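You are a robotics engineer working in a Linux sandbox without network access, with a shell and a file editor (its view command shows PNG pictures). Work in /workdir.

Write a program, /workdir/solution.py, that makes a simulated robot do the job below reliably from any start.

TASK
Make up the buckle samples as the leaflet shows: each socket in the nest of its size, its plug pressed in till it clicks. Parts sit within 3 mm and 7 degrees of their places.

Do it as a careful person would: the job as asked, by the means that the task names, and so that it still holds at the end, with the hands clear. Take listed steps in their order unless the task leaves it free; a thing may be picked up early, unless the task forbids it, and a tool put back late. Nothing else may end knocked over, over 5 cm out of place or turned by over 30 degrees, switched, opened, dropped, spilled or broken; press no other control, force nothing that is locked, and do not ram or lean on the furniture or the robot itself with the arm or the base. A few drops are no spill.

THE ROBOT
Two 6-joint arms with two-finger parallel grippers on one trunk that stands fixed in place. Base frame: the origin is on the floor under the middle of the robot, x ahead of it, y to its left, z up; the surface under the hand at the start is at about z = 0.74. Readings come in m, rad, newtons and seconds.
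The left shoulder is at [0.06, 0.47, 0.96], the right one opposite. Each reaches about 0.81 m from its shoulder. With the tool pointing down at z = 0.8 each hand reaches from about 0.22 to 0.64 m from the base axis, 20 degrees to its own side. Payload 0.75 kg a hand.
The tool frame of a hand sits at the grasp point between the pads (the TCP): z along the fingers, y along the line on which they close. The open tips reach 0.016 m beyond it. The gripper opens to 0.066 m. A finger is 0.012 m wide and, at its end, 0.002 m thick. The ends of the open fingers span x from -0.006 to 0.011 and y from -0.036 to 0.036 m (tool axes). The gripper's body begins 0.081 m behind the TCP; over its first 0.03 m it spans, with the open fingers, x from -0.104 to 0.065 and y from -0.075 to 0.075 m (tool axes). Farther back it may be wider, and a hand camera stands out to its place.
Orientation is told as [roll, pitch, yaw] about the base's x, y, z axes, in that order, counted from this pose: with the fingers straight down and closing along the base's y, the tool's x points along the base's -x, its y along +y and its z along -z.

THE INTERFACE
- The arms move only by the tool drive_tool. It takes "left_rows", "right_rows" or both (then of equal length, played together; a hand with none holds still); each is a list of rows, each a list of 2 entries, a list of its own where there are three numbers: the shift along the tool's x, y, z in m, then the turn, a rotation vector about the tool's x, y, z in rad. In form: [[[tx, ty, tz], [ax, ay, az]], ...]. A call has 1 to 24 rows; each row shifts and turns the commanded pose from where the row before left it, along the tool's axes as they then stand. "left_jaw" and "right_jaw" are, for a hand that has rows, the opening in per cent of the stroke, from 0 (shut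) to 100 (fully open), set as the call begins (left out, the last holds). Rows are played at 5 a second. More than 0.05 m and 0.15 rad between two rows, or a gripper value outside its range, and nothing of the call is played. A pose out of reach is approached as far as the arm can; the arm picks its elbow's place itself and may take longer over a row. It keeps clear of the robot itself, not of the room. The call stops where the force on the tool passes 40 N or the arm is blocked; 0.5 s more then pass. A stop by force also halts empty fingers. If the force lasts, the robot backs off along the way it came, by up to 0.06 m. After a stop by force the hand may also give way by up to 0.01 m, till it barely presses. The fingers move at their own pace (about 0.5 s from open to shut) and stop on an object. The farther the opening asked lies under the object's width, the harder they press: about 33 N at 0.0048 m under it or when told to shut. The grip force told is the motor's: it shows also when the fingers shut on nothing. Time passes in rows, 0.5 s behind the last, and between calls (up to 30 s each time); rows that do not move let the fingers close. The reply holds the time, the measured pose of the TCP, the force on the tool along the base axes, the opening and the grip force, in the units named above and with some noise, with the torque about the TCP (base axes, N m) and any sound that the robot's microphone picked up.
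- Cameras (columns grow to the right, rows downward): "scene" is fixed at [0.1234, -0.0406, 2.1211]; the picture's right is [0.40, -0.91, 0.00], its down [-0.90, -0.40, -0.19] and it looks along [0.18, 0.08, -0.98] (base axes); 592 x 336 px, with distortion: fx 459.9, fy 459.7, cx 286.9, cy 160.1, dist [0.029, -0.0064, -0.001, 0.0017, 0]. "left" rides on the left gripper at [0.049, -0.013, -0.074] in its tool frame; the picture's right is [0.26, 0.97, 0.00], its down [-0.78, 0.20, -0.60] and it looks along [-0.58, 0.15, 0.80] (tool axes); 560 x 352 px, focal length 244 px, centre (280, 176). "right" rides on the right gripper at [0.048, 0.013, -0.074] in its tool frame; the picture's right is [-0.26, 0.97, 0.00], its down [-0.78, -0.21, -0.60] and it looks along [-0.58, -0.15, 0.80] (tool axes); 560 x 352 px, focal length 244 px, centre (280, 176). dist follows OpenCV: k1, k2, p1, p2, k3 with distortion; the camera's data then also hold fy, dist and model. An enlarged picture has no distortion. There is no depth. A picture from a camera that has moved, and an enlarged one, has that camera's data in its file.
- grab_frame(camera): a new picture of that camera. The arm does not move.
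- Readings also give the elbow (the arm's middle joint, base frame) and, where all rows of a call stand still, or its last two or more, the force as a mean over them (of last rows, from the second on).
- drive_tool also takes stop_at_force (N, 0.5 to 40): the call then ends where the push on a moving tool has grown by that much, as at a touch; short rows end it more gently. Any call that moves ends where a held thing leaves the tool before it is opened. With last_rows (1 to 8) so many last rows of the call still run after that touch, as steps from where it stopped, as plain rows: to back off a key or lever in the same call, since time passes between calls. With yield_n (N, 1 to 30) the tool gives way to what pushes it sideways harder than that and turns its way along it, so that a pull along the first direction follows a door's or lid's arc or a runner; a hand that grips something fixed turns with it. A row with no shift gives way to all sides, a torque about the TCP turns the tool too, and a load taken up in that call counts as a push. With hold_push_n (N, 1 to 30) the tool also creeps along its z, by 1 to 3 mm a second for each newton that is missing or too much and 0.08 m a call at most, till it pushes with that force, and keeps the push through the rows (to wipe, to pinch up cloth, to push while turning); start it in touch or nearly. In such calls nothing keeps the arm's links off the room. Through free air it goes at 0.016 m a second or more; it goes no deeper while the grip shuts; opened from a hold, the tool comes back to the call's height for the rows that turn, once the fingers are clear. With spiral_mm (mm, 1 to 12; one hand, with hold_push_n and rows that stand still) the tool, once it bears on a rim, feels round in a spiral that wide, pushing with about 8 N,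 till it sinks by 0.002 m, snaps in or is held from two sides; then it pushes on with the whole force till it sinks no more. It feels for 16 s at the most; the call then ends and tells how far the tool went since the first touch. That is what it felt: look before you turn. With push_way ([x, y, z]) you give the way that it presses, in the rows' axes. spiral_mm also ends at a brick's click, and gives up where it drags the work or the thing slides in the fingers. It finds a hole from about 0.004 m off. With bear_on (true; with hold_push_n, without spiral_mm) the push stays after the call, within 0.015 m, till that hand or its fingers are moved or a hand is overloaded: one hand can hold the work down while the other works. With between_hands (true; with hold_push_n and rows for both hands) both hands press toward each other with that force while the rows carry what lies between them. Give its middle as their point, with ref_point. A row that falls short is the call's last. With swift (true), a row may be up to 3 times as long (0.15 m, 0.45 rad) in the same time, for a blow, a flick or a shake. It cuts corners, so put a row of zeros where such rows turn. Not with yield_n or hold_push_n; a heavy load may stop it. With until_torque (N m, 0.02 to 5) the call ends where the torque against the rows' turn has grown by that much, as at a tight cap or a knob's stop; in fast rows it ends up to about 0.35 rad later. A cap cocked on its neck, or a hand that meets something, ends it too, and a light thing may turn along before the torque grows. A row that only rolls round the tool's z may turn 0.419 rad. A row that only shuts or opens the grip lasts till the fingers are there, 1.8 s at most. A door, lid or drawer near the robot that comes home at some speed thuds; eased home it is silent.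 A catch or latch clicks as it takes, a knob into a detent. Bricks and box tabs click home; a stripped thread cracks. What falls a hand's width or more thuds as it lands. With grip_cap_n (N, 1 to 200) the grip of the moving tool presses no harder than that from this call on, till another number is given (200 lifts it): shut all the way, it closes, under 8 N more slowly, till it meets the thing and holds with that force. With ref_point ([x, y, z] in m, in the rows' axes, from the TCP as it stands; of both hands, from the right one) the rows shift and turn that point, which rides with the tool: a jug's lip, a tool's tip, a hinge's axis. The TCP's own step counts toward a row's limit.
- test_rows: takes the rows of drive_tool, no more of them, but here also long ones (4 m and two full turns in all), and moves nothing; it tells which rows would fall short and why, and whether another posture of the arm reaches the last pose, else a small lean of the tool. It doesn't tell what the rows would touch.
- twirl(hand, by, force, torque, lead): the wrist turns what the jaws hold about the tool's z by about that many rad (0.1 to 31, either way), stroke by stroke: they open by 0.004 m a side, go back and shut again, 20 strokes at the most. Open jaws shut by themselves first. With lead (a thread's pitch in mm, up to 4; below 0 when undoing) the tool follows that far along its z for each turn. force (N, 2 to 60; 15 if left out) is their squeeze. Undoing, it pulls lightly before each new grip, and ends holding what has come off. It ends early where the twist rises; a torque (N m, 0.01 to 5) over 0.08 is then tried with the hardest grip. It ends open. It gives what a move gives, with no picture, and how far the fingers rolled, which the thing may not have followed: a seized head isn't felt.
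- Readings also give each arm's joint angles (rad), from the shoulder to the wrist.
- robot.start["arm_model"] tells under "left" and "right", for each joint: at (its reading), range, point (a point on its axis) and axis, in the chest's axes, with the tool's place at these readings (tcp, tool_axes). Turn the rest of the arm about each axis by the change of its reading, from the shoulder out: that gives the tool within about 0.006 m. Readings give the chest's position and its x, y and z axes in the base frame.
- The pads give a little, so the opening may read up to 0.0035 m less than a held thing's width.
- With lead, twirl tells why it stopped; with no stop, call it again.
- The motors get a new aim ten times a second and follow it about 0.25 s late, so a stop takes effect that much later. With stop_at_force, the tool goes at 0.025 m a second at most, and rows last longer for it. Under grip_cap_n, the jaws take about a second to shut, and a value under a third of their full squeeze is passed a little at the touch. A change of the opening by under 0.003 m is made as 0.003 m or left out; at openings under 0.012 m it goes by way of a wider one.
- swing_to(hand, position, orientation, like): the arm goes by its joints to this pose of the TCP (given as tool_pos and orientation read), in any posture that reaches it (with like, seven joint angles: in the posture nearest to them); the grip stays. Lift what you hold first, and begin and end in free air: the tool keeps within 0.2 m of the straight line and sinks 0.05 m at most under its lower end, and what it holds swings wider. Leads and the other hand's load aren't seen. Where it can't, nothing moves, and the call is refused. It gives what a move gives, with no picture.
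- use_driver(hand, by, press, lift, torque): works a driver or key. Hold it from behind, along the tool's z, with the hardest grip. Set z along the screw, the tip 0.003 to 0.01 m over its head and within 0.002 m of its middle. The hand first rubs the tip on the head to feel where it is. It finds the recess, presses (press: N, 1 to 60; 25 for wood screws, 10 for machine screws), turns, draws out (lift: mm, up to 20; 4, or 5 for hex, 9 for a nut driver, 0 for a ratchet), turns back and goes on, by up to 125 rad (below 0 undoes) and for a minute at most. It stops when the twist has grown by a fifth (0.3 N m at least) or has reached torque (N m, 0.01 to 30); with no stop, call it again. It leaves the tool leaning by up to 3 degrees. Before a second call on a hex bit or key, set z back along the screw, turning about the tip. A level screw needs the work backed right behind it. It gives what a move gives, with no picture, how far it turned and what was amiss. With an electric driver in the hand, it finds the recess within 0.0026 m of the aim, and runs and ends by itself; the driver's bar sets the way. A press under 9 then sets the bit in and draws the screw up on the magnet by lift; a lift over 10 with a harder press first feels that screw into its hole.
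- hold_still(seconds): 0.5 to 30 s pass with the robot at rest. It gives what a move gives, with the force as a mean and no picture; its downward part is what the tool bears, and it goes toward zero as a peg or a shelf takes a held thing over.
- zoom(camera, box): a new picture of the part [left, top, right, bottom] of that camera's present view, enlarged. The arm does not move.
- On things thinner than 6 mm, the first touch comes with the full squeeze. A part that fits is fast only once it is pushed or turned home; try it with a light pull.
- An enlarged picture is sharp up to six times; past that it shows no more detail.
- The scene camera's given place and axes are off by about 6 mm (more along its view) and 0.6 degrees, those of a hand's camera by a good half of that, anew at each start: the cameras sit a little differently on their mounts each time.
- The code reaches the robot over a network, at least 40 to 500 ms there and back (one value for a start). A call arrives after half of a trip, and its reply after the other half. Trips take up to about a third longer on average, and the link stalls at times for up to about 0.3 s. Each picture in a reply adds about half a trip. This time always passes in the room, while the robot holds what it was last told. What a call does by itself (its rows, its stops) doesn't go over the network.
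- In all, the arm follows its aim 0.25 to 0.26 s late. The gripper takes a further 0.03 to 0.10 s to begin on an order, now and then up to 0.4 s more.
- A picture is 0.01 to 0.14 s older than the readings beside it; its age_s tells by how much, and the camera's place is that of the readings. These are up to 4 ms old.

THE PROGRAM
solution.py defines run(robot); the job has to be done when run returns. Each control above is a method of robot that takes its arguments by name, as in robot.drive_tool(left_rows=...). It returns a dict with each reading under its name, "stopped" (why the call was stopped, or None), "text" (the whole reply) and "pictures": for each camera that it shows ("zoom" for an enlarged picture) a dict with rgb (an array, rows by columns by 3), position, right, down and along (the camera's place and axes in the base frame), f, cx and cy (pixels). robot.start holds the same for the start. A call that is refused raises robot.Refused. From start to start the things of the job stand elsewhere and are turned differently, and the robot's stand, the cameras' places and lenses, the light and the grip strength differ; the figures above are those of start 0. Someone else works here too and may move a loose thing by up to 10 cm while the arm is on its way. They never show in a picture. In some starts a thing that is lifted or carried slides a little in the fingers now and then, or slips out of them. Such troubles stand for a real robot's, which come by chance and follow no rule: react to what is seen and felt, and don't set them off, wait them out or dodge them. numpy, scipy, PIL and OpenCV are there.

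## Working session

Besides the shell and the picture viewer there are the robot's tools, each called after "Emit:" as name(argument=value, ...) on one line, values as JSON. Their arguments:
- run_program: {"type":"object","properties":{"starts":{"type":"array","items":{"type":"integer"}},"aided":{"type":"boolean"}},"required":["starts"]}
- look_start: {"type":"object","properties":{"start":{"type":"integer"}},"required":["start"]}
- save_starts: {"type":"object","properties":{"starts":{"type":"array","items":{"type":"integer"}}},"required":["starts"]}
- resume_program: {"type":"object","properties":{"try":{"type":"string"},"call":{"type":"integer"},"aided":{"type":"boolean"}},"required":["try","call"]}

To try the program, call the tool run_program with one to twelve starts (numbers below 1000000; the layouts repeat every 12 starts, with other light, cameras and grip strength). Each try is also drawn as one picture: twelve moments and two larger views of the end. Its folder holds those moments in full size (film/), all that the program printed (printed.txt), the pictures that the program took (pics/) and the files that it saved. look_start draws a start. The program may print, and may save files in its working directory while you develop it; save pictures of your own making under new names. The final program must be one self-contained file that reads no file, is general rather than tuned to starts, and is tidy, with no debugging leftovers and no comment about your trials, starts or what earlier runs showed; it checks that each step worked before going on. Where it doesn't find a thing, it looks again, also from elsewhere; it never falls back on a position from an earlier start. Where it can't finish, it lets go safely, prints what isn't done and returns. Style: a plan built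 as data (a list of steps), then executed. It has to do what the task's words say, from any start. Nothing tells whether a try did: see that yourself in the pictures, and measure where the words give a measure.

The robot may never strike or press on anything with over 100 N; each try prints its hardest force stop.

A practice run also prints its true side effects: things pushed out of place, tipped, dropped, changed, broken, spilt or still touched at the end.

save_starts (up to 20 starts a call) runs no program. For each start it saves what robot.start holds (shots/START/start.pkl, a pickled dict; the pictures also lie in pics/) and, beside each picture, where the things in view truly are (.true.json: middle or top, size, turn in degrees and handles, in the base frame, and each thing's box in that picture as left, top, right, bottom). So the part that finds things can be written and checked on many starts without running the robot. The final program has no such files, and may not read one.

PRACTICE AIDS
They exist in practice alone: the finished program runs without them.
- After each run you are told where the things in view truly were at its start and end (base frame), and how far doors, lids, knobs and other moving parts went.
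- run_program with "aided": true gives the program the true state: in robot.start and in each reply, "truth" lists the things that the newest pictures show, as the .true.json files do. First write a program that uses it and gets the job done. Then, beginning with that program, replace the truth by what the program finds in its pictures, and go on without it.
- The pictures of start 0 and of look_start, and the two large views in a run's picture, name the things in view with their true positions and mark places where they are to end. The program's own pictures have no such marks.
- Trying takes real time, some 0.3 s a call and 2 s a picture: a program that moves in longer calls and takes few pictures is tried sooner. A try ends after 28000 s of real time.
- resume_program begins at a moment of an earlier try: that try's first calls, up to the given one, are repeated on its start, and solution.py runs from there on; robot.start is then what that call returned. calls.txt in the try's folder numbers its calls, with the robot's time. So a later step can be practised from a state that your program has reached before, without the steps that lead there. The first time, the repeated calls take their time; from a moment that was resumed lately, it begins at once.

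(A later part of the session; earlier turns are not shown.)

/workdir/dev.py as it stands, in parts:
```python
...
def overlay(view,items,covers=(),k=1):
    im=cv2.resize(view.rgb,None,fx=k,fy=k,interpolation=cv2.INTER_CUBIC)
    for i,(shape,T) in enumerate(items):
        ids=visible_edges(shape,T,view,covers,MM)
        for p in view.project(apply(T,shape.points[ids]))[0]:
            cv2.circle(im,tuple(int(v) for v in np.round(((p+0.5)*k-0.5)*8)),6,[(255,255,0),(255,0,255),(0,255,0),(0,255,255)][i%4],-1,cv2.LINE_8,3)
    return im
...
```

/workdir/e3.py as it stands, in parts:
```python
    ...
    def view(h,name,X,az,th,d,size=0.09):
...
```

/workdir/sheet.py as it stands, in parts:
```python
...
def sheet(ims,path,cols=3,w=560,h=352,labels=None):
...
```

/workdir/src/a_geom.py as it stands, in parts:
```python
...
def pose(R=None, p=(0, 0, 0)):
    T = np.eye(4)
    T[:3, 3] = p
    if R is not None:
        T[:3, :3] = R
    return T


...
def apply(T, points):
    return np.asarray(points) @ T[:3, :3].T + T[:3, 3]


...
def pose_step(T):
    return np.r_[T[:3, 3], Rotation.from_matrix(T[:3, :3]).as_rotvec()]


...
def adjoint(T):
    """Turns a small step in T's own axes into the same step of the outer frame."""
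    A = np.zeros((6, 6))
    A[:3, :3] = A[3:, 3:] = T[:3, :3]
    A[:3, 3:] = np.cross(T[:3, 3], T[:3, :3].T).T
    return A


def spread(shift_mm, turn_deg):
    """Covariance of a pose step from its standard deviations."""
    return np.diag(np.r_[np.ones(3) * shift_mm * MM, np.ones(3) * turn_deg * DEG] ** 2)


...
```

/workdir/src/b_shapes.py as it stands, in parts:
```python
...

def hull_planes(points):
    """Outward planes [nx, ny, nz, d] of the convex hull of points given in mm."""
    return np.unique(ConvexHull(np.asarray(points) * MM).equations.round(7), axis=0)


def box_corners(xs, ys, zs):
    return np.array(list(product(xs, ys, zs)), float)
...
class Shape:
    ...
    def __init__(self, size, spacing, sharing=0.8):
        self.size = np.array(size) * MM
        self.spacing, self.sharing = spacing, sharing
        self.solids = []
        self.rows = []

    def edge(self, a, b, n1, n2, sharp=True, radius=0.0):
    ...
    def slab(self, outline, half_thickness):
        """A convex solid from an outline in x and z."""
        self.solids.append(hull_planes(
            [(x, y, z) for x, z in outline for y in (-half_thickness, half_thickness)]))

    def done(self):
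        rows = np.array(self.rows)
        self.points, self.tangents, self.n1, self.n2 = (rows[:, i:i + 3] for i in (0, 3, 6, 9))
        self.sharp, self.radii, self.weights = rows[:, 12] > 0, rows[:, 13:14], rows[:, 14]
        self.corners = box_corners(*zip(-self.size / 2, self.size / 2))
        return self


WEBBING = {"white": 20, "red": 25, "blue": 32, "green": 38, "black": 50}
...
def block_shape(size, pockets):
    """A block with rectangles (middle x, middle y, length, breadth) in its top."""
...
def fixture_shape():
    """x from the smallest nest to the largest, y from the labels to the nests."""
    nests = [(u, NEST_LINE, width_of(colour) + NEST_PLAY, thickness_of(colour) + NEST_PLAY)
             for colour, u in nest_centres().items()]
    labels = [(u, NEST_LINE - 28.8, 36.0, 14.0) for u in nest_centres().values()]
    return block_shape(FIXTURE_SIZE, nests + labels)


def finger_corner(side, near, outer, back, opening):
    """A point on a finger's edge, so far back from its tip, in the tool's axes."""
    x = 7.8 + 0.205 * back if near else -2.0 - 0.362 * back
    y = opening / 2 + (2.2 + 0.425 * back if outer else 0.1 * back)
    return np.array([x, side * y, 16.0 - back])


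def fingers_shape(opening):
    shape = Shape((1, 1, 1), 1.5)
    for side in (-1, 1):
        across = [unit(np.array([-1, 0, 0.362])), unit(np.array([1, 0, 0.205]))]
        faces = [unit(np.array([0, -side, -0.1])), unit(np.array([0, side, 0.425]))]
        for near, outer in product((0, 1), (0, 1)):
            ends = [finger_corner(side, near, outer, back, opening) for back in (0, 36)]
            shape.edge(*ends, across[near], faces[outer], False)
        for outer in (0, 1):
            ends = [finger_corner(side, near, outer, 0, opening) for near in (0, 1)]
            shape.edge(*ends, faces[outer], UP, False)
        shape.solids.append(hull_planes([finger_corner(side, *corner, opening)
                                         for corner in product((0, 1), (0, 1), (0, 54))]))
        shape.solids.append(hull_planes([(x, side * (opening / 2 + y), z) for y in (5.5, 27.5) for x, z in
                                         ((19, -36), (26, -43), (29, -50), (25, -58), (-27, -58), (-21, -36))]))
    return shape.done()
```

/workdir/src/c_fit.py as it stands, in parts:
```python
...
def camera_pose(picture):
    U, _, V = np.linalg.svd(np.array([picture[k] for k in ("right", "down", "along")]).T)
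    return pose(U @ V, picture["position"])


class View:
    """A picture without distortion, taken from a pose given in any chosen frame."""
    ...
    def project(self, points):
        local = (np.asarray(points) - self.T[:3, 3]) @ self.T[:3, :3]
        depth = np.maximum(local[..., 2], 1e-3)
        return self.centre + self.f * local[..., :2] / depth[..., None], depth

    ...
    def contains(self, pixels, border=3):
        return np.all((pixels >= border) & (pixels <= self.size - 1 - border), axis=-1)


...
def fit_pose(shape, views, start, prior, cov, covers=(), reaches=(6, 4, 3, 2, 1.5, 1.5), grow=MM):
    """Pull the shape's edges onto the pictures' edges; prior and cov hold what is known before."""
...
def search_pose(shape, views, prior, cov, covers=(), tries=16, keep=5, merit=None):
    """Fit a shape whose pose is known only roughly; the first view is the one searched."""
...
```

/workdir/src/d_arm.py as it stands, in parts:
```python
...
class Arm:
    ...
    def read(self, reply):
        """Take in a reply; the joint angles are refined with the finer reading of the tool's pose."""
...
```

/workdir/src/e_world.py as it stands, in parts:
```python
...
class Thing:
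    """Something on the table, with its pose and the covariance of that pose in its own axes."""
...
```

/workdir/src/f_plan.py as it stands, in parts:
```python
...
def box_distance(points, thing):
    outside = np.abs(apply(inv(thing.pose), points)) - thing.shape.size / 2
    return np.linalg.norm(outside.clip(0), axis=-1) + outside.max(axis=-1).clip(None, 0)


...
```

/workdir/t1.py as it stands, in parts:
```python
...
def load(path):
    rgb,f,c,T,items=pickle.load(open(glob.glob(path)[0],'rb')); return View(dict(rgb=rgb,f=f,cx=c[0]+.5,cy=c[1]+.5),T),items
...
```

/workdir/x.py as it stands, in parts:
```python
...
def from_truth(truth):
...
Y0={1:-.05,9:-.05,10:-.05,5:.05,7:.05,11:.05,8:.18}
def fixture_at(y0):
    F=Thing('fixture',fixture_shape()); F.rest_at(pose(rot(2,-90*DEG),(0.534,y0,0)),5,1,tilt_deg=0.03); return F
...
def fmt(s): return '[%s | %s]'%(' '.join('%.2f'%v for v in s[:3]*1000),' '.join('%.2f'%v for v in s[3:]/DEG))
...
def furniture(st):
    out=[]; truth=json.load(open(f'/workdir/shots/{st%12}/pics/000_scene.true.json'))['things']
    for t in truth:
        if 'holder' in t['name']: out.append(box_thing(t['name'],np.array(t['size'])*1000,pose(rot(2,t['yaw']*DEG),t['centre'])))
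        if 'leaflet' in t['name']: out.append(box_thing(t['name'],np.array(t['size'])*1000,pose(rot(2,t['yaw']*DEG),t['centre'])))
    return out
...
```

View /workdir/my/a.png

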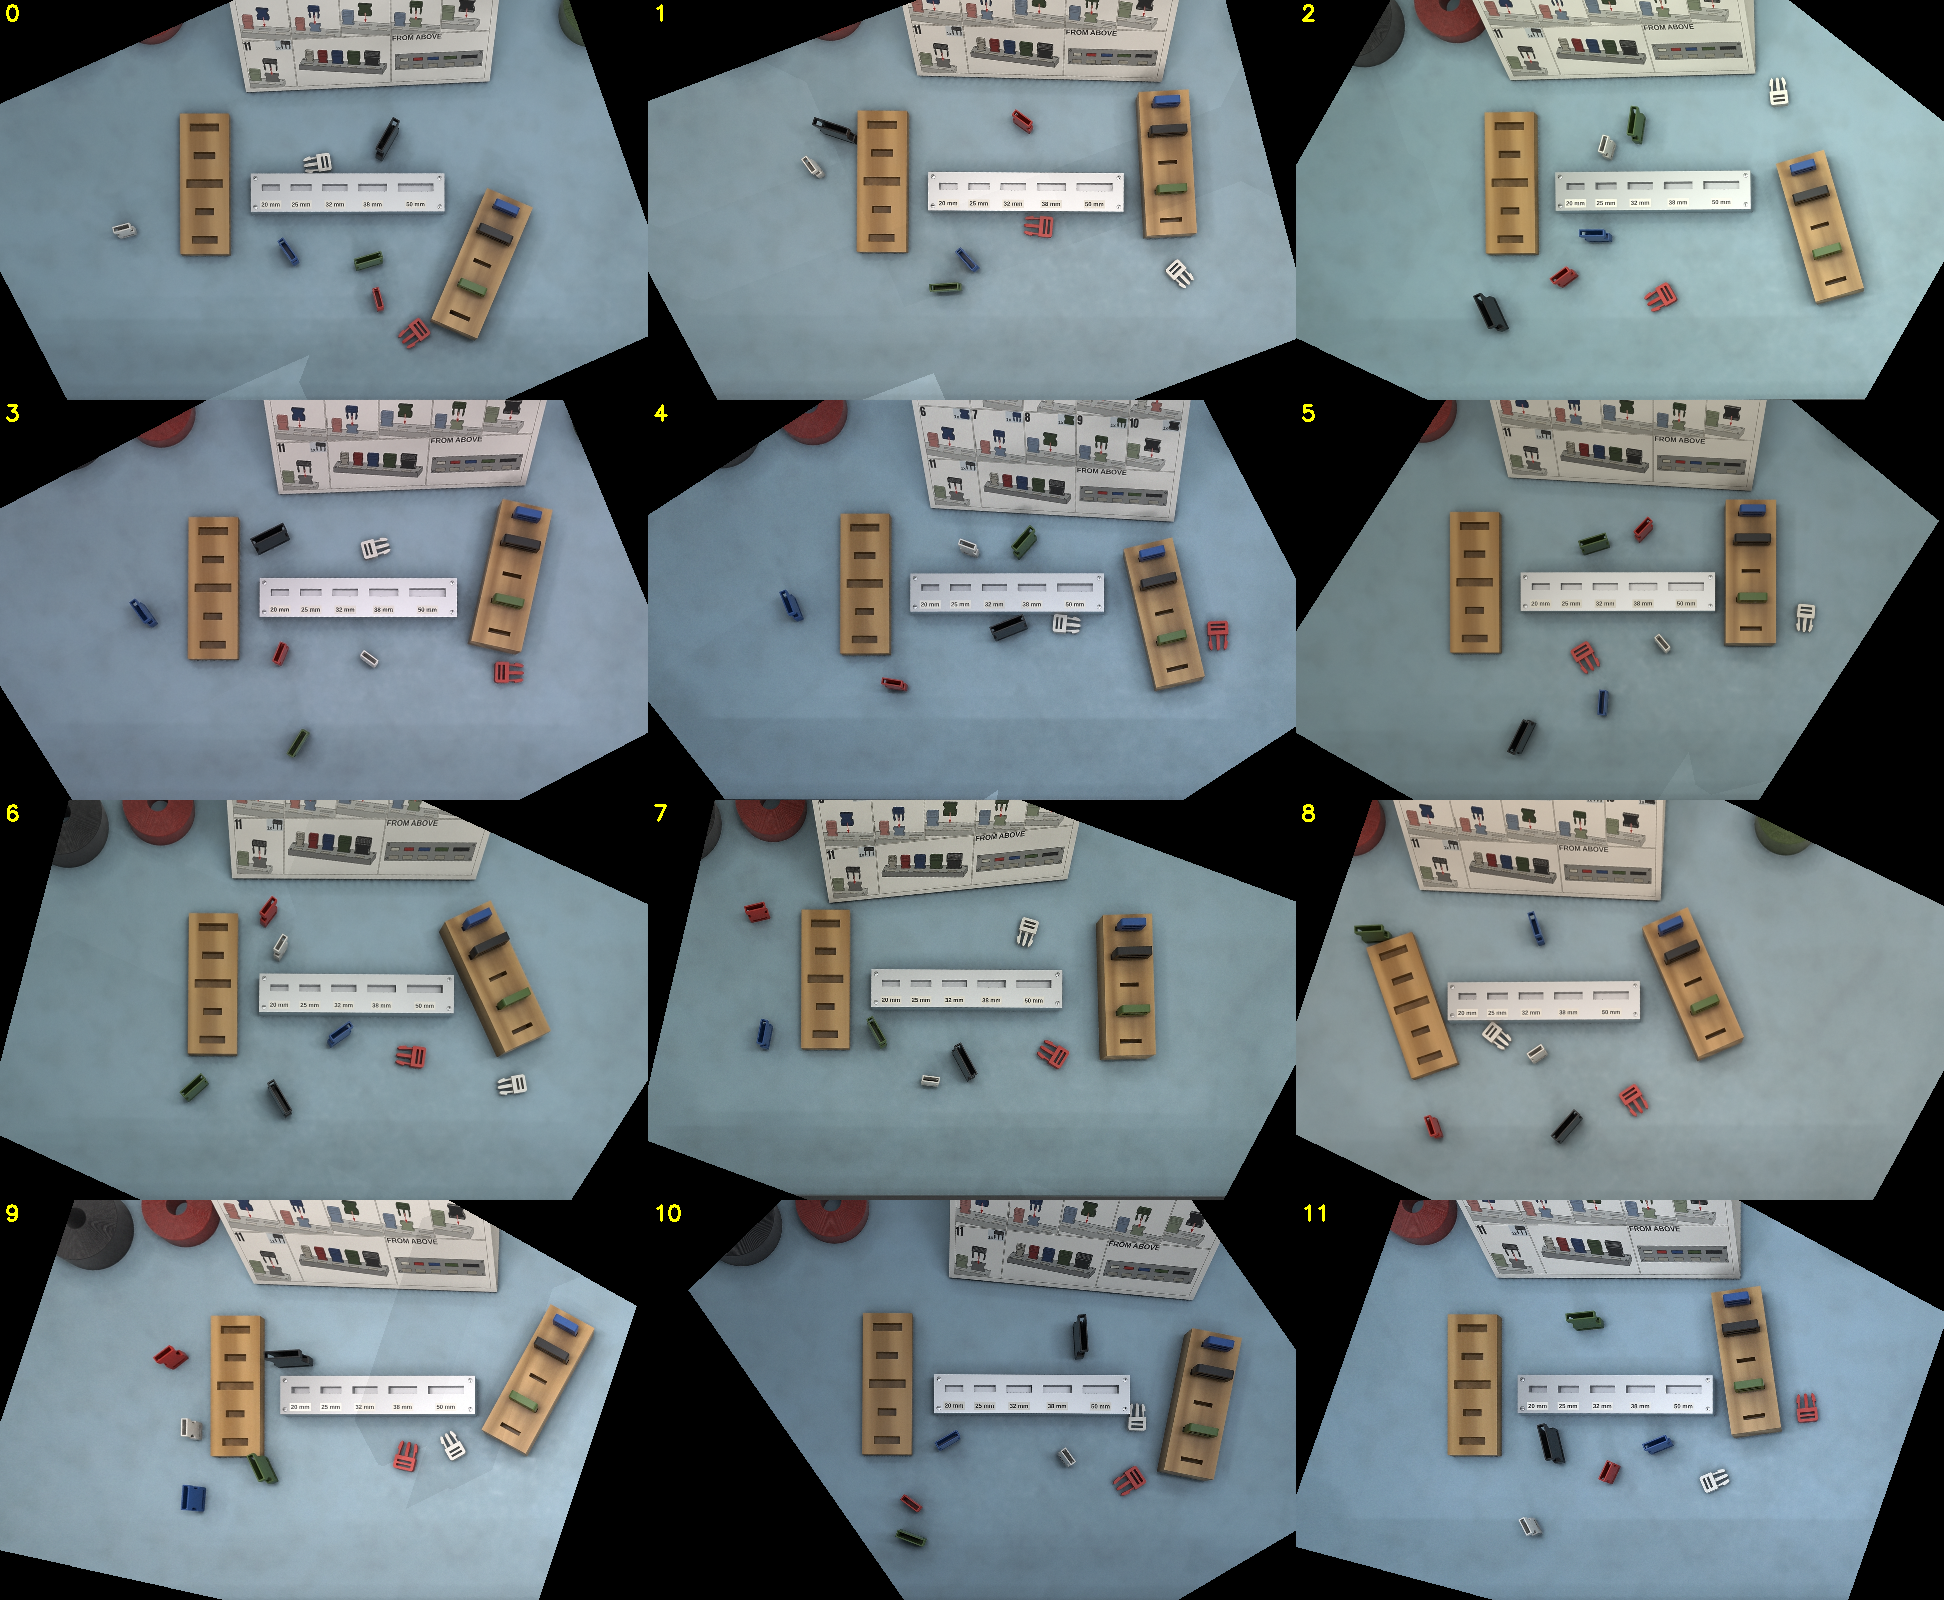

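```bash
cd /workdir && cat > t4.py <<'E'
from x import *
AREA=np.array([[0.16,0.80],[-0.56,0.64]]); GRAIN=0.9*MM; LEVEL=0.76
def top_view(whole,tiles):
    eye=np.array(whole['position']); f=(eye[2]-LEVEL)/GRAIN
    size=np.round(np.diff(AREA)[::-1,0]/GRAIN).astype(int)
    centre=(AREA[::-1,1]-eye[1::-1])/GRAIN
    T=pose(np.array([[0,-1,0],[-1,0,0],[0,0,-1.]]),eye)
    K=lambda f,c: np.array([[f,0,c[0]],[0,f,c[1]],[0,0,1]])
    def warp(p,im):
        H=K(p['f'],(p['cx']-.5,p['cy']-.5))@camera_pose(p)[:3,:3].T@T[:3,:3]@inv(K(f,centre))
        return cv2.warpPerspective(im,H,tuple(size),flags=cv2.INTER_LINEAR|cv2.WARP_INVERSE_MAP)
    base=warp(whole,whole['rgb']).astype('f4'); out=base.copy()
    for p in tiles:
        im=warp(p,p['rgb']).astype('f4'); m=(warp(p,np.full(p['rgb'].shape[:2],255,'u1'))==255)
        k=m&(base.min(2)>0)
        if k.sum()>100: out[m]=im[m]*np.median(base[k][::7]/(im[k][::7]+1),axis=0)
    return View(dict(rgb=out.clip(0,255).astype('u1'),f=f,cx=centre[0]+.5,cy=centre[1]+.5),T)
if __name__=='__main__':
  S={}
  for st in range(12):
    d=pickle.load(open(f'runs/005_start{st}/data.pkl','rb')); v=top_view(d['scene'],d['z']); P=from_truth(d['truth']); F=fixture_at(Y0.get(st,0))
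    mat=np.median(v.rgb[::5,::5].reshape(-1,3),axis=0); f=search_pose(F.shape,[v],F.pose,spread([15,15,8],[.1,.1,1.5])); C=f.pose@inv(F.pose)
    lg=np.log((v.smooth+4)/(mat+4)); ft=np.dstack([lg.mean(2),lg[...,0]-lg[...,1],lg[...,2]-lg[...,1]])
    print(st,mat,'%.2f'%f.score,fmt(pose_step(inv(F.pose)@f.pose)))
    def grab(name,pts):
        m=np.zeros(ft.shape[:2],'u1'); cv2.fillConvexPoly(m,cv2.convexHull(v.project(pts)[0].round().astype('i4')),1); S.setdefault(name,[]).append(ft[cv2.erode(m,np.ones((5,5)))>0][::3])
    for n,p in P.items():
        g=search_pose(p.shape,[v],C@p.pose,p.doubt); c=p.shape.corners.copy()
        if p.kind=='plug': c[:,2]=c[:,2].clip(c[:,2].max()-0.022)
        grab(p.colour,apply(g.pose,c))
    grab('fixture',apply(f.pose,F.shape.corners))
    for h in furniture(st): grab('wood',apply(C@h.pose,h.shape.corners))
    S.setdefault('mat',[]).append(ft[50:-50:15,200:-200:15].reshape(-1,3))
  im=np.full((800,1600,3),255,'u1'); col=dict(white=(255,0,255),red=(0,0,255),blue=(255,0,0),green=(0,160,0),black=(0,0,0),fixture=(200,120,255),wood=(0,140,255),mat=(200,200,0))
  rng=np.random.default_rng(0)
  for n in ('mat','fixture','wood','white','red','blue','green','black'):
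    print(n,' '.join('(%.2f %.2f %.2f)'%tuple(np.median(a,0)) for a in S[n][:12]))
    a=np.vstack(S[n]); a=a[rng.permutation(len(a))[:2500]]
    for L,x,y in a:
        cv2.circle(im,(int(250+x*280),int(400-y*280)),1,col[n],-1); cv2.circle(im,(int(1350+L*220),int(400-(y-x*.5)*280)),1,col[n],-1)
  cv2.imwrite('my/a.png',im)
E
python3 t4.py
```

```text
0 [134. 156. 168.] 0.70 [-9.34 -1.29 0.20 | -0.01 0.00 0.10]
1 [151. 169. 177.] 0.51 [-7.44 -1.44 8.30 | -0.00 0.00 -0.39]
2 [160. 188. 189.] 0.65 [9.68 -0.61 9.65 | -0.00 -0.01 0.47]
3 [140. 156. 172.] 0.62 [8.76 -13.54 17.95 | -0.01 -0.01 -0.06]
4 [128. 151. 167.] 0.70 [10.12 -0.80 -1.02 | -0.01 -0.01 -0.01]
5 [134. 153. 155.] 0.71 [-2.68 -0.10 4.15 | -0.00 -0.00 0.04]
6 [134. 155. 163.] 0.65 [4.74 -4.45 3.42 | -0.00 -0.00 -0.40]
7 [127. 148. 155.] 0.65 [-7.20 10.16 -14.72 | -0.00 0.01 -0.28]
8 [165. 178. 181.] 0.63 [-0.62 -12.79 -9.03 | -0.00 -0.01 0.35]
9 [170. 192. 204.] 0.53 [-5.95 -6.25 5.05 | -0.02 -0.01 0.02]
10 [118. 140. 156.] 0.74 [0.56 -5.71 9.04 | -0.00 -0.00 -0.31]
11 [150. 179. 200.] 0.68 [-5.13 -5.26 5.93 | -0.02 0.02 -0.17]
mat (0.00 -0.00 0.00) (0.01 -0.01 0.00) (0.03 -0.01 0.01) (0.01 -0.01 0.00) (0.01 -0.01 0.00) (0.03 -0.00 0.00) (0.01 -0.01 0.00) (0.01 -0.01 -0.00) (0.02 -0.02 -0.00) (0.05 -0.01 0.00) (0.02 -0.01 -0.00) (0.03 -0.01 0.00)
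fixture (0.37 0.14 -0.06) (0.42 0.11 -0.05) (0.31 0.14 -0.02) (0.44 0.14 -0.06) (0.37 0.14 -0.06) (0.46 0.14 -0.05) (0.35 0.12 -0.06) (0.36 0.13 -0.06) (0.31 0.11 -0.05) (0.30 0.12 -0.06) (0.51 0.14 -0.06) (0.31 0.14 -0.08)
wood (-0.15 0.35 -0.36) (-0.21 0.38 -0.43) (-0.19 0.36 -0.43) (-0.18 0.34 -0.37) (-0.07 0.33 -0.35) (-0.24 0.38 -0.45) (-0.20 0.36 -0.37) (-0.21 0.38 -0.44) (-0.17 0.35 -0.36) (-0.16 0.36 -0.37) (-0.20 0.38 -0.44) (-0.20 0.35 -0.43)
white (0.04 0.14 -0.08) (0.22 0.16 -0.09) (-0.06 0.13 -0.09) (0.35 0.11 -0.07) (-0.08 0.13 -0.07) (0.25 0.16 -0.02) (-0.07 0.15 -0.09) (0.31 0.15 -0.10) (-0.15 0.14 -0.09) (0.23 0.16 -0.09) (-0.09 0.16 -0.10) (0.40 0.16 -0.09)
red (-0.90 0.91 -0.08) (-0.39 0.84 -0.08) (-0.64 0.93 -0.07) (-0.29 0.78 -0.08) (-0.77 0.97 -0.06) (-0.36 0.91 -0.08) (-0.62 0.96 -0.09) (-0.33 0.90 -0.08) (-0.69 0.95 -0.08) (-0.44 0.43 -0.01) (-0.68 0.91 -0.06) (-0.31 0.88 -0.09)
blue (-0.98 -0.09 0.31) (-0.32 -0.14 0.37) (-0.80 -0.08 0.28) (-0.44 -0.21 0.39) (-0.65 -0.17 0.34) (-0.31 -0.18 0.38) (-0.78 -0.20 0.36) (-0.51 -0.17 0.41) (-0.68 -0.23 0.37) (-0.41 -0.18 0.39) (-0.72 -0.12 0.32) (-0.47 -0.18 0.40)
green (-0.72 -0.08 -0.35) (-0.31 -0.01 -0.38) (-0.96 -0.05 -0.37) (-0.37 -0.03 -0.43) (-0.70 -0.11 -0.34) (-0.21 -0.02 -0.37) (-1.25 -0.04 -0.40) (-0.39 -0.02 -0.43) (-0.73 -0.09 -0.34) (-0.35 -0.01 -0.42) (-0.85 -0.08 -0.30) (-0.36 -0.01 -0.42)
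black (-1.06 0.06 -0.00) (-0.65 0.15 -0.05) (-1.24 0.08 -0.01) (-0.83 0.15 -0.06) (-1.06 0.01 0.01) (-0.64 0.14 -0.05) (-1.06 0.04 0.01) (-0.85 0.16 -0.07) (-0.93 0.03 0.01) (-0.79 0.16 -0.06) (-1.01 0.06 0.00) (-0.83 0.16 -0.06)
```

View /workdir/my/a.png

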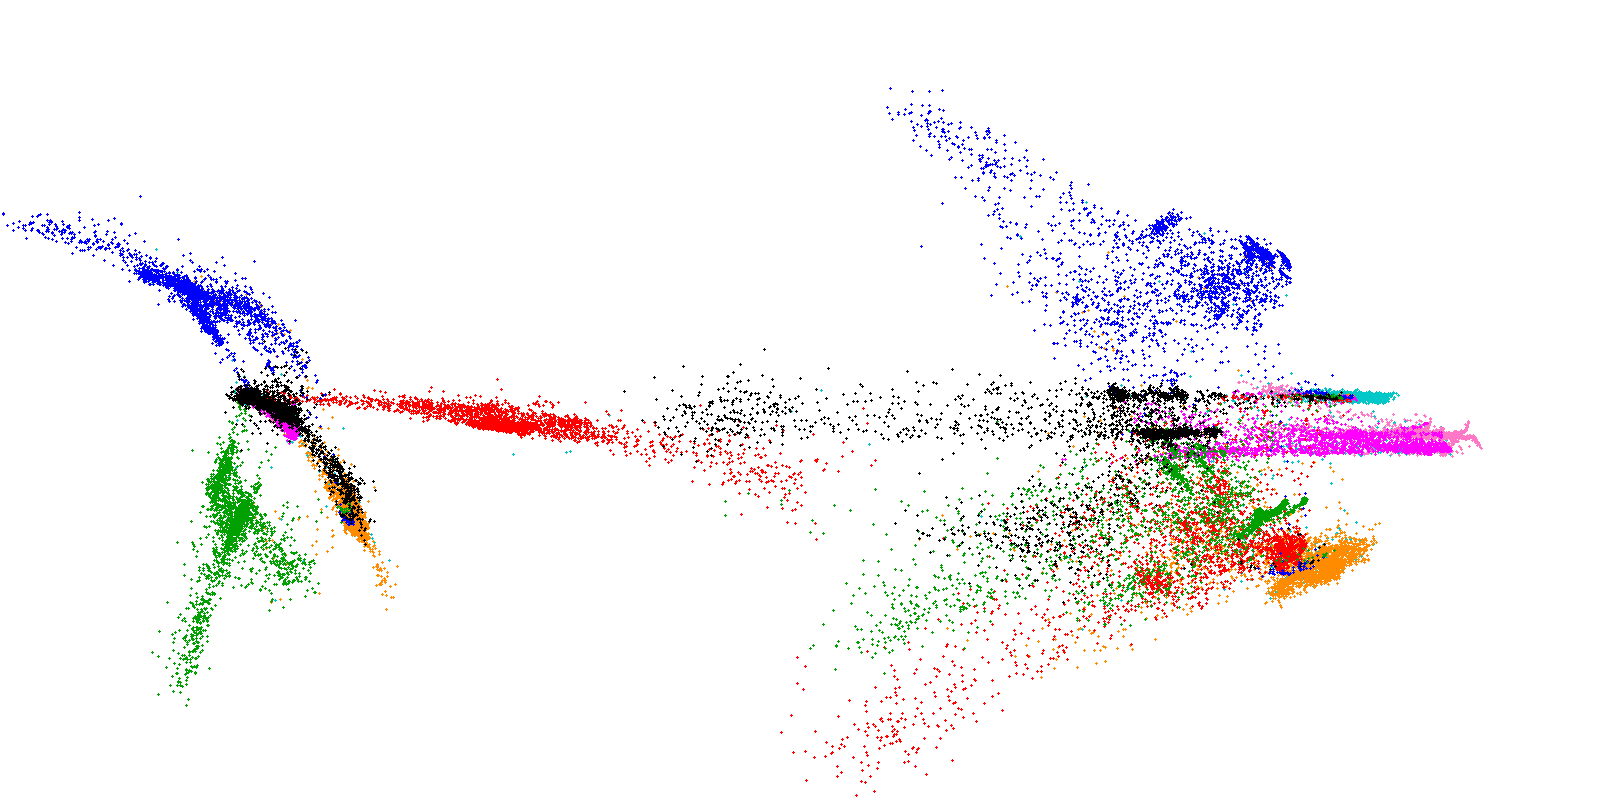

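```bash
cd /workdir && python3 - <<'E'
p='src/b_shapes.py'; s=open(p).read()
s=s.replace("""        self.solids = []
        self.rows = []
""","""        self.hulls, self.rows = [], []
""")
s=s.replace("""        self.solids.append(hull_planes(
            [(x, y, z) for x, z in outline for y in (-half_thickness, half_thickness)]))
""","""        self.hulls.append([(x, y, z) for x, z in outline for y in (-half_thickness, half_thickness)])
""")
s=s.replace("""        self.corners = box_corners""","""        self.hulls = [np.array(hull) * MM for hull in self.hulls]
        self.solids = [np.unique(ConvexHull(hull).equations.round(7), axis=0) for hull in self.hulls]
        self.corners = box_corners""")
s=s.replace('''def hull_planes(points):
    """Outward planes [nx, ny, nz, d] of the convex hull of points given in mm."""
    return np.unique(ConvexHull(np.asarray(points) * MM).equations.round(7), axis=0)


''','')
s=s.replace("""        shape.solids.append(hull_planes([finger_corner(side, *corner, opening)
                                         for corner in product((0, 1), (0, 1), (0, 54))]))
        shape.solids.append(hull_planes([(x, side * (opening / 2 + y), z) for y in (5.5, 27.5) for x, z in
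                                         ((19, -36), (26, -43), (29, -50), (25, -58), (-27, -58), (-21, -36))]))
""","""        shape.hulls.append([finger_corner(side, *corner, opening) for corner in product((0, 1), (0, 1), (0, 54))])
        shape.hulls.append([(x, side * (opening / 2 + y), z) for y in (5.5, 27.5) for x, z in
                            ((19, -36), (26, -43), (29, -50), (25, -58), (-27, -58), (-21, -36))])
""")
s=s.replace('''def finger_corner(''','''def holder_shape(kind):
    """x along the row of pockets."""
    height, breadth = (36, 7.4) if kind == "plug" else (16, 12.8)
    return block_shape((240, 84, height), [(u, 0, breadth, 34) for u in range(-96, 97, 48)])


def finger_corner(''')
open(p,'w').write(s)
E
cat > src/h_survey.py <<'E'


# ------------------------------------------------------------------ the view from above

AREA = np.array([[0.17, 0.80], [-0.60, 0.60]])
GRAIN, LEVEL = 1.0 * MM, 0.76
HUES = {"red": (-22, 30), "wood": (-68, -22), "green": (-150, -68), "blue": (70, 175)}
PLUG_STANDS_OUT = 28 * MM
LEAFLET_LEAN = 30 * DEG


def lens(f, centre):
    return np.array([[f, 0, centre[0]], [0, f, centre[1]], [0, 0, 1]])


def scene_pictures(robot):
    """The scene camera's whole picture, then enlarged tiles of it that cover the work area."""
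    size = np.array(robot.start["pictures"]["scene"]["rgb"].shape[1::-1])
    pictures = [robot.zoom(camera="scene", box=[0, 0, *size.tolist()])["pictures"]["zoom"]]
    whole = View(pictures[0], camera_pose(pictures[0]))
    pixels = whole.project(list(product(*(np.linspace(*span, 25) for span in AREA), [LEVEL])))[0]
    pixels = pixels[whole.contains(pixels)]
    tile = np.round(size * np.clip(GRAIN * whole.f / (whole.T[2, 3] - LEVEL), 0.2, 1))

    def starts(values, axis):
        low, high = values.min(), max(values.min(), values.max() - tile[axis])
        count = int(np.ceil((high - low) / (0.95 * tile[axis]) - 0.15)) + 1
        return np.unique(np.linspace(low, high, count).clip(0, size[axis] - tile[axis]).round())

    for top in starts(pixels[:, 1], 1):
        for left in starts(pixels[np.abs(pixels[:, 1] - top - tile[1] / 2) <= tile[1] / 2, 0], 0):
            box = [int(v) for v in (left, top, left + tile[0], top + tile[1])]
            pictures.append(robot.zoom(camera="scene", box=box)["pictures"]["zoom"])
    return pictures


class Overview(View):
    """Pictures of the scene camera joined into one that looks straight down, with its colours sorted."""

    def __init__(self, pictures, correction):
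        eye = (correction @ camera_pose(pictures[0]))[:3, 3]
        f, centre = (eye[2] - LEVEL) / GRAIN, (AREA[::-1, 1] - eye[1::-1]) / GRAIN
        down, size = np.array([[0, -1, 0], [-1, 0, 0], [0, 0, -1.0]]), np.diff(AREA)[::-1, 0] / GRAIN
        whole = joined = None
        for picture in pictures:
            H = (lens(picture["f"], (picture["cx"] - 0.5, picture["cy"] - 0.5))
                 @ (correction @ camera_pose(picture))[:3, :3].T @ down @ inv(lens(f, centre)))
            layer = cv2.warpPerspective(cv2.cvtColor(picture["rgb"], cv2.COLOR_RGB2RGBA), H,
                                        size.round().astype(int), flags=cv2.INTER_LINEAR | cv2.WARP_INVERSE_MAP)
            inside, layer = layer[..., 3] == 255, layer[..., :3]
            if whole is None:
                whole, joined, shown = layer, layer.copy(), inside
            elif inside.any():
                gain = np.median((whole[inside][::13] + 1.0) / (layer[inside][::13] + 1.0), axis=0)
                joined[inside] = (layer[inside] * gain).clip(0, 255)
        mat = np.median(joined[shown][::29], axis=0)
        joined[~shown] = mat
        super().__init__(dict(rgb=joined, f=f, cx=centre[0] + 0.5, cy=centre[1] + 0.5), pose(down, eye))
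        red, green, blue = np.moveaxis(np.log((self.smooth + 4) / np.float32(mat + 4)), 2, 0)
        warm, cold, dark = red - green, blue - green, red + green + blue < -1.65
        vivid, hue = np.hypot(warm, cold) > 0.25, np.arctan2(cold, warm) / DEG
        self.masks = {name: vivid & (hue > low) & (hue <= high) for name, (low, high) in HUES.items()}
        self.masks.update(black=~vivid & dark, white=~vivid & ~dark & (2 * warm - cold > 0.18))

    def on_level(self, pixels, z):
        rays = self.ray(pixels)
        return self.T[:3, 3] + rays * (z - self.T[2, 3]) / rays[..., 2:]

    def blobs(self, mask, least, most, close=3):
        """Outlines of the patches of a mask whose area in square millimetres is within bounds, largest first."""
        mask = cv2.morphologyEx(mask.astype(np.uint8), cv2.MORPH_OPEN, np.ones((2, 2), np.uint8))
        mask = cv2.morphologyEx(mask, cv2.MORPH_CLOSE, np.ones((close, close), np.uint8))
        outlines = cv2.findContours(mask, cv2.RETR_EXTERNAL, cv2.CHAIN_APPROX_SIMPLE)[0]
        return sorted((o for o in outlines if least < cv2.contourArea(o) * (GRAIN / MM) ** 2 < most),
                      key=cv2.contourArea, reverse=True)

    def silhouette(self, shape, T, floor=TABLE_Z, border=5):
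        """Mask of what stands out over a floor, and the pixel at its upper left."""
        hulls = [self.project(np.maximum(apply(T, hull), (-9, -9, floor)))[0] for hull in shape.hulls]
        corner = np.floor(np.vstack(hulls).min(axis=0)).astype(int) - border
        mask = np.zeros(np.ceil(np.vstack(hulls).max(axis=0) - corner + border).astype(int)[::-1], np.uint8)
        for hull in hulls:
            cv2.fillConvexPoly(mask, cv2.convexHull(np.int32((hull - corner) * 8)), 1, shift=3)
        return mask, corner

    def paint(self, colour, unknown):
        """Votes of the pixels for a thing of this colour: for one that covers them, and for one next to them."""
        own = np.float32(self.masks[colour] & ~unknown)
        votes = np.where(unknown, 0, np.maximum(2 * own - 1, 1.4 * self.masks["black"] - 1))
        return np.dstack([votes, -0.6 * own]).astype(np.float32)

    def match(self, votes, shape, T, floor, slide):
        """How well a shape covers its colour when slid by up to so many pixels, and the slid pose."""
        mask, corner = self.silhouette(shape, T, floor)
        kernel = np.float32(np.dstack([mask, cv2.dilate(mask, np.ones((9, 9), np.uint8)) - mask])) / mask.sum()
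        rows, columns = (np.arange(corner[k] - slide, corner[k] + mask.shape[1 - k] + slide)
                         .clip(0, self.size[k] - 1) for k in (1, 0))
        _, best, _, at = cv2.minMaxLoc(cv2.matchTemplate(votes[np.ix_(rows, columns)], kernel, cv2.TM_CCORR))
        pixel = self.project(T[:3, 3])[0] + at - slide
        return best, pose(T[:3, :3], self.on_level(pixel, T[2, 3]))

    def covered_by(self, things, grow):
        mask = np.zeros(self.rgb.shape[:2], np.uint8)
        for thing in things:
            pixels = self.project(apply(thing.pose, thing.shape.corners))[0]
            cv2.fillConvexPoly(mask, cv2.convexHull(np.int32(pixels.round())), 1)
        return cv2.dilate(mask, np.ones((2 * grow + 1,) * 2, np.uint8)) > 0


def level_doubt(T, shift_mm, turn_deg, height_mm=0.3, tilt_deg=0.1):
    """Covariance, in its own axes, of the pose of a thing that rests on something level."""
    back = adjoint(pose(T[:3, :3].T))
    return back @ spread([shift_mm, shift_mm, height_mm], [tilt_deg, tilt_deg, turn_deg]) @ back.T


def find_block(view, shape, colour, height_mm=0.3):
    """Fits of a block to the large patches of its colour, best first."""
    votes, fits = view.paint(colour, np.zeros(view.rgb.shape[:2], bool)), []
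    area = shape.size[0] * shape.size[1] / MM ** 2
    for outline in view.blobs(view.masks[colour], 0.5 * area, 3 * area):
        middle = view.on_level(cv2.minAreaRect(outline)[0], TABLE_Z + shape.size[2] / 2)
        sides = np.diff(cv2.boxPoints(cv2.minAreaRect(outline)), axis=0)
        along = max(sides, key=np.linalg.norm)
        cover, T = max((view.match(votes, shape, pose(rot(2, np.arctan2(*along) + turn * DEG), middle), TABLE_Z, 50)
                        for turn in range(-16, 17, 4)), key=lambda item: item[0])
        if cover > 0.3:
            fits.append(max((search_pose(shape, [view], U, level_doubt(U, 2, 2, height_mm), tries=4, keep=1)
                             for U in (T, T @ HALF_TURN)), key=lambda fit: fit.score))
    return sorted(fits, key=lambda fit: -fit.score)


def find_leaflet(view, leaflet, fixture):
    """Stand the leaflet on the near edge of the largest white patch, and tell what it covers."""
    covered = np.zeros(view.rgb.shape[:2], np.uint8)
    for outline in view.blobs(view.masks["white"] & ~view.covered_by([fixture], 4), 6000, np.inf, 9)[:1]:
        cv2.fillConvexPoly(covered, cv2.convexHull(outline), 1)
        corners = view.on_level(cv2.convexHull(outline)[:, 0], TABLE_Z)
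        a, b = max(zip(corners, np.roll(corners, 1, axis=0)),
                   key=lambda ends: abs(ends[0][1] - ends[1][1]) * (max(ends[0][0], ends[1][0]) < AREA[0, 1] - 0.02))
        along = (a - b) * np.sign(a[1] - b[1])
        foot = pose(rot(2, np.arctan2(-along[0], along[1])) @ rot(1, LEAFLET_LEAN), (a + b) / 2)
        leaflet.pose = foot @ pose(p=leaflet.shape.size * (0.5, 0, 0.5))
    return covered > 0


def stances(part, view, pixel, blocks):
    """Ways in which a part may rest at a pixel: its poses, the height of its floor and how unusual each is."""
    flat, on_edge, upside_down = rot(0, np.pi / 2), rot(1, np.pi / 2), rot(0, np.pi)
    ways = [(flat, 360, 0.0), (on_edge, 360, 0.1), (upside_down, 180, 0.15), (np.eye(3), 180, 0.0)]
    for R, turns, unusual in ways:
        height = np.abs(R[2]) @ part.shape.size
        floor, base = TABLE_Z, None
        for block in blocks:
            top = TABLE_Z + block.shape.size[2]
            spot = view.on_level(pixel, top + min(height, PLUG_STANDS_OUT) / 2)
            if box_distance(np.r_[spot[:2], top - 0.008], block) < -0.004:
                floor, base = top, block.name
        z = floor + height / 2
        if part.kind == "plug" and R[2, 2] > 0.9:
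            if base != "plug holder":
                continue
            z = floor + PLUG_STANDS_OUT - height / 2
        elif base:
            unusual += 0.1
        for yaw in range(0, turns, 12):
            yield pose(rot(2, yaw * DEG) @ R, view.on_level(pixel, z)), floor, unusual


def find_parts(view, parts, blocks, unknown):
    """Give each of the parts, which share a colour, the pose on a patch of its own that fits best."""
    votes, found = view.paint(parts[0].colour, unknown), []
    for outline in view.blobs(view.masks[parts[0].colour] & ~unknown, 90, 7000, 5)[:6]:
        pixel = np.array(cv2.minAreaRect(outline)[0])
        slide = 10 + int(np.sqrt(cv2.contourArea(outline)) / 3)
        for part in parts:
            matches = [(*view.match(votes, part.shape, T, floor, slide), floor, unusual)
                       for T, floor, unusual in stances(part, view, pixel, blocks)]
            tried = []
            for cover, T, floor, unusual in sorted(matches, key=lambda item: item[3] - item[0]):
                if cover > 0.05 and len(tried) < 8 and all(gap(T, U)[1] > 20 * DEG for U in tried):
                    tried.append(T)
                    fit = fit_pose(part.shape, [view], T, T, level_doubt(T, 2, 6), floor_cover(floor), (2, 1.5, 1.2))
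                    cover = view.match(votes, part.shape, fit.pose, floor, 1)[0]
                    found.append((cover + fit.score - unusual, part, fit.pose))
    taken = []
    for merit, part, T in sorted(found, key=lambda item: -item[0]):
        if merit > 0.7 and part.pose is None and all(gap(T, U)[0] > 0.02 for U in taken):
            part.pose, part.doubt, part.merit = T, level_doubt(T, 3, 5, 0.5, 0.5), merit
            taken.append(T)


def floor_cover(floor):
    """Everything under a level, as a solid that hides."""
    return [np.array([[0, 0, 1, 0.002 - floor]])]
E
cat > t5.py <<'E'
from x import *
import sys
def fresh():
    parts=[Thing(f'{c} {k}',mk(c)) for c in WEBBING for k,mk in (('socket',socket_shape),('plug',plug_shape))]
    return parts,Thing('fixture',fixture_shape()),[Thing(k+' holder',holder_shape(k)) for k in ('socket','plug')],Thing('leaflet',block_shape((40,440,320),[]))
ims=[]
for st in map(int,sys.argv[1:]):
    d=pickle.load(open(f'runs/005_start{st}/data.pkl','rb')); t0=time.time(); pics=[d['scene']]+d['z']; P=from_truth(d['truth']); FT=fixture_at(Y0.get(st,0))
    parts,F,H,L=fresh(); v=Overview(pics,np.eye(4)); t1=time.time()
    fits=find_block(v,F.shape,'white',10); C=FT.pose@inv(fits[0].pose); v=Overview(pics,C); F.pose=FT.pose
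    print(st,'fixture',['%.2f'%f.score for f in fits],fmt(pose_step(inv(FT.pose)@fits[0].pose)))
    for h in H:
        fits=find_block(v,h.shape,'wood'); print('  ',h.name,[('%.2f'%f.score,f.pose[:2,3].round(3).tolist()) for f in fits]); h.pose=fits[0].pose
    print('   true',[(t.name,t.centre[:2].tolist()) for t in furniture(st)])
    un=find_leaflet(v,L,F); t2=time.time()
    for c in WEBBING:
        find_parts(v,[p for p in parts if p.colour==c],[F]+H,un|(v.covered_by([F],1) if c=='white' else False))
    out=''
    for p in parts:
        if p.pose is None: out+=' | %s MISSING'%p.name; continue
        g=min((gap(p.pose,P[p.name].pose@U) for U in (np.eye(4),HALF_TURN)),key=lambda g:g[1]); out+=' | %.2f %.0f %.0f%s'%(p.merit,g[0]*1e3,g[1]/DEG,' BAD '+p.name if g[0]>.006 or g[1]>.17 else '')
    print('  ',out,'t %.1f %.1f %.1f'%(t1-t0,t2-t1,time.time()-t2))
    ims.append(overlay(v,[(t.shape,t.pose) for t in parts+H+[F,L] if t.pose is not None]))
sheet(ims,'my/a.png',cols=2,w=1000,h=525)
E
python3 t5.py 0 1 2 3 4 5 6 7 8 9 10 11
```

```text
Traceback (most recent call last):
  File "/workdir/t5.py", line 10, in <module>
    fits=find_block(v,F.shape,'white',10); C=FT.pose@inv(fits[0].pose); v=Overview(pics,C); F.pose=FT.pose
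  File "/workdir/src/h_survey.py", line 124, in find_block
    cover, T = max((view.match(votes, shape, pose(rot(2, np.arctan2(*along) + turn * DEG), middle), TABLE_Z, 50)
               ~~~^^^^^^^^^^^^^^^^^^^^^^^^^^^^^^^^^^^^^^^^^^^^^^^^^^^^^^^^^^^^^^^^^^^^^^^^^^^^^^^^^^^^^^^^^^^^^^
  File "/workdir/src/h_survey.py", line 124, in <genexpr>
    cover, T = max((view.match(votes, shape, pose(rot(2, np.arctan2(*along) + turn * DEG), middle), TABLE_Z, 50)
                    ~~~~~~~~~~^^^^^^^^^^^^^^^^^^^^^^^^^^^^^^^^^^^^^^^^^^^^^^^^^^^^^^^^^^^^^^^^^^^^^^^^^^^^^^^^^^
  File "/workdir/src/h_survey.py", line 98, in match
    _, best, _, at = cv2.minMaxLoc(cv2.matchTemplate(votes[np.ix_(rows, columns)], kernel, cv2.TM_CCORR))
                                   ~~~~~~~~~~~~~~~~~^^^^^^^^^^^^^^^^^^^^^^^^^^^^^^^^^^^^^^^^^^^^^^^^^^^^
cv2.error: OpenCV(4.12.0) /io/opencv/modules/imgproc/src/templmatch.cpp:1168: error: (-215:Assertion failed) (depth == CV_8U || depth == CV_32F) && type == _templ.type() && _img.dims() <= 2 in function 'matchTemplate'
```

```bash
cd /workdir && sed -i 's|kernel = np.float32(np.dstack(\[mask, cv2.dilate(mask, np.ones((9, 9), np.uint8)) - mask\])) / mask.sum()|kernel = np.float32(np.dstack([mask, cv2.dilate(mask, np.ones((9, 9), np.uint8)) - mask]) / mask.sum())|' src/h_survey.py && python3 t5.py 0 1 2 3 4 5 6 7 8 9 10 11
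```

```text
0 fixture ['0.69', '0.27'] [-9.37 -0.97 -0.83 | -0.00 0.00 0.11]
   socket holder [('0.76', [0.551, 0.244]), ('0.53', [0.416, -0.23])]
   plug holder [('0.74', [0.41, -0.226]), ('0.45', [0.55, 0.241])]
   true [('plug holder', [0.41, -0.227]), ('socket holder', [0.551, 0.245])]
    | 1.52 2 0 | 1.64 1 0 | 1.68 1 1 | 1.83 1 1 | 1.20 1 0 | 1.21 1 0 | 1.41 1 0 | 1.38 1 0 | 1.50 1 1 | 0.83 383 98 BAD black plug t 0.7 1.5 5.4
1 fixture ['0.51', '0.33'] [-7.43 -1.47 8.66 | -0.00 0.00 -0.37]
   socket holder [('0.79', [0.551, 0.194]), ('0.48', [0.586, -0.29])]
   plug holder [('0.69', [0.58, -0.285]), ('0.45', [0.55, 0.189])]
   true [('socket holder', [0.551, 0.195]), ('plug holder', [0.581, -0.287])]
    | 1.44 1 1 | 1.59 2 1 | 1.63 0 1 | 1.82 1 1 | 1.11 1 5 | 1.28 2 0 | 1.26 1 0 | 1.34 1 0 | 1.59 494 91 BAD black socket | 1.33 646 90 BAD black plug t 0.7 1.5 5.4
2 fixture ['0.64', '0.37'] [9.37 -0.27 8.59 | -0.00 0.02 0.49]
   socket holder [('0.83', [0.551, 0.244]), ('0.53', [0.475, -0.28])]
   plug holder [('0.76', [0.469, -0.282]), ('0.34', [0.55, 0.244])]
   true [('plug holder', [0.468, -0.282]), ('socket holder', [0.551, 0.245])]
    | 1.42 0 1 | 1.68 0 1 | 1.69 2 1 | 1.80 1 0 | 1.41 1 1 | 1.26 1 0 | 1.43 1 0 | 1.42 1 0 | 1.63 1 0 | 0.95 328 92 BAD black plug t 0.7 1.4 5.4
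3 fixture ['0.61', '0.32'] [8.76 -13.41 17.53 | -0.01 -0.01 -0.06]
   socket holder [('0.74', [0.551, 0.244]), ('0.53', [0.574, -0.259])]
   plug holder [('0.77', [0.567, -0.252]), ('0.45', [0.55, 0.24])]
   true [('plug holder', [0.567, -0.253])]
    | 1.45 1 0 | 1.65 0 0 | 1.68 1 2 | 1.83 0 0 | 1.26 3 0 | 1.31 1 0 | 1.28 2 0 | 1.38 1 0 | 1.68 0 0 | 1.20 585 91 BAD black plug t 0.7 1.4 5.5
4 fixture ['0.70', '0.38'] [10.10 -0.77 -1.08 | -0.01 -0.01 -0.01]
   socket holder [('0.78', [0.551, 0.243]), ('0.54', [0.503, -0.268])]
   plug holder [('0.75', [0.496, -0.266]), ('0.43', [0.548, 0.239])]
   true [('socket holder', [0.551, 0.245]), ('plug holder', [0.495, -0.266])]
    | 1.40 1 1 | 1.62 1 0 | 1.63 1 1 | 1.80 1 180 BAD red plug | 1.42 3 0 | 1.21 0 1 | 1.50 1 0 | 1.43 1 1 | 1.66 1 0 | 0.88 265 90 BAD black plug t 0.7 1.5 4.8
5 fixture ['0.70', '0.36'] [-2.63 -0.17 4.35 | -0.00 -0.00 0.04]
   socket holder [('0.79', [0.551, 0.294]), ('0.52', [0.571, -0.176])]
   plug holder [('0.59', [0.564, -0.173]), ('0.41', [0.55, 0.289])]
   true [('plug holder', [0.564, -0.174]), ('socket holder', [0.551, 0.295])]
    | 1.47 3 4 | 1.66 2 0 | 1.60 1 0 | 1.83 1 0 | 1.12 2 0 | 1.13 1 0 | 1.37 0 0 | 1.21 1 0 | 1.62 2 0 | 1.28 624 90 BAD black plug t 0.7 1.5 5.1
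6 fixture ['0.65', '0.33'] [4.79 -4.36 3.19 | 0.00 -0.01 -0.40]
   socket holder [('0.75', [0.551, 0.244]), ('0.44', [0.565, -0.241])]
   plug holder [('0.71', [0.559, -0.234]), ('0.45', [0.547, 0.243])]
   true [('socket holder', [0.551, 0.245]), ('plug holder', [0.559, -0.234])]
    | 1.43 1 2 | 1.66 1 0 | 1.66 1 1 | 1.74 1 0 | 1.38 0 0 | 1.16 1 1 | 1.43 2 0 | 1.46 1 1 | 1.41 234 97 BAD black socket | 1.20 488 92 BAD black plug t 0.6 1.4 6.0
7 fixture ['0.64', '0.30'] [-7.26 9.99 -14.34 | -0.01 0.02 -0.29]
   socket holder [('0.75', [0.551, 0.294]), ('0.49', [0.541, -0.231])]
   plug holder [('0.77', [0.538, -0.224]), ('0.45', [0.548, 0.292])]
   true [('plug holder', [0.537, -0.226]), ('socket holder', [0.551, 0.295])]
    | 1.54 1 0 | 1.64 1 0 | 1.78 1 0 | 1.77 1 1 | 1.46 1 0 | 1.33 2 0 | 1.30 1 1 | 1.44 1 0 | 1.58 1 1 | 1.27 480 90 BAD black plug t 0.7 1.5 5.6
8 fixture ['0.62', '0.38', '0.12'] [-0.59 -12.87 -8.75 | -0.00 -0.02 0.35]
   socket holder [('0.72', [0.53, 0.408]), ('0.51', [0.568, -0.076])]
   plug holder [('0.78', [0.56, -0.075]), ('0.43', [0.524, 0.401])]
   true [('socket holder', [0.529, 0.429])]
    | 1.43 20 1 BAD white socket | 1.68 20 0 BAD white plug | 1.64 20 0 BAD red socket | 1.82 19 0 BAD red plug | 1.35 20 1 BAD blue socket | 1.23 19 0 BAD blue plug | 1.33 22 1 BAD green socket | 1.45 20 0 BAD green plug | 1.55 20 2 BAD black socket | 0.71 269 115 BAD black plug t 0.6 1.7 4.7
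9 fixture ['0.52', '0.32'] [-6.06 -6.12 4.73 | -0.00 0.00 0.04]
   socket holder [('0.76', [0.551, 0.194]), ('0.46', [0.563, -0.319])]
   plug holder [('0.66', [0.557, -0.321]), ('0.40', [0.543, 0.183])]
   true [('socket holder', [0.551, 0.195]), ('plug holder', [0.557, -0.323])]
    | 1.46 1 1 | 1.64 2 0 | 1.63 1 1 | 1.78 1 0 | 1.58 2 1 | 1.14 2 0 | 1.48 1 0 | 1.35 2 0 | 1.59 449 90 BAD black socket | 1.23 676 105 BAD black plug t 0.7 1.3 5.0
10 fixture ['0.72', '0.39'] [0.66 -5.67 8.77 | 0.00 -0.01 -0.30]
   socket holder [('0.72', [0.551, 0.194]), ('0.49', [0.517, -0.338])]
   plug holder [('0.77', [0.516, -0.332]), ('0.51', [0.55, 0.192])]
   true [('plug holder', [0.515, -0.332]), ('socket holder', [0.551, 0.195])]
    | 1.27 1 1 | 1.52 1 1 | 1.64 2 180 BAD red socket | 1.82 1 0 | 1.30 0 1 | 1.29 1 0 | 1.28 3 2 | 1.37 1 0 | 1.58 1 0 | 1.33 424 91 BAD black plug t 0.6 1.3 4.8
11 fixture ['0.66', '0.38'] [-5.38 -5.08 5.26 | -0.02 0.03 -0.14]
   socket holder [('0.82', [0.551, 0.295]), ('0.57', [0.596, -0.17])]
   plug holder [('0.69', [0.588, -0.172]), ('0.43', [0.549, 0.284])]
   true [('plug holder', [0.588, -0.173]), ('socket holder', [0.551, 0.295])]
    | 1.41 1 1 | 1.64 2 1 | 1.70 1 0 | 1.83 2 0 | 1.46 2 0 | 1.38 1 0 | 1.46 0 0 | 1.33 1 0 | 1.62 1 0 | 1.25 560 114 BAD black plug t 0.7 1.2 4.7
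```

```bash
cd /workdir && sed -i 's/8:.18}/8:.20}/' x.py && python3 t5.py 1 4 9 10 >/dev/null
```

```text
(no output)
```

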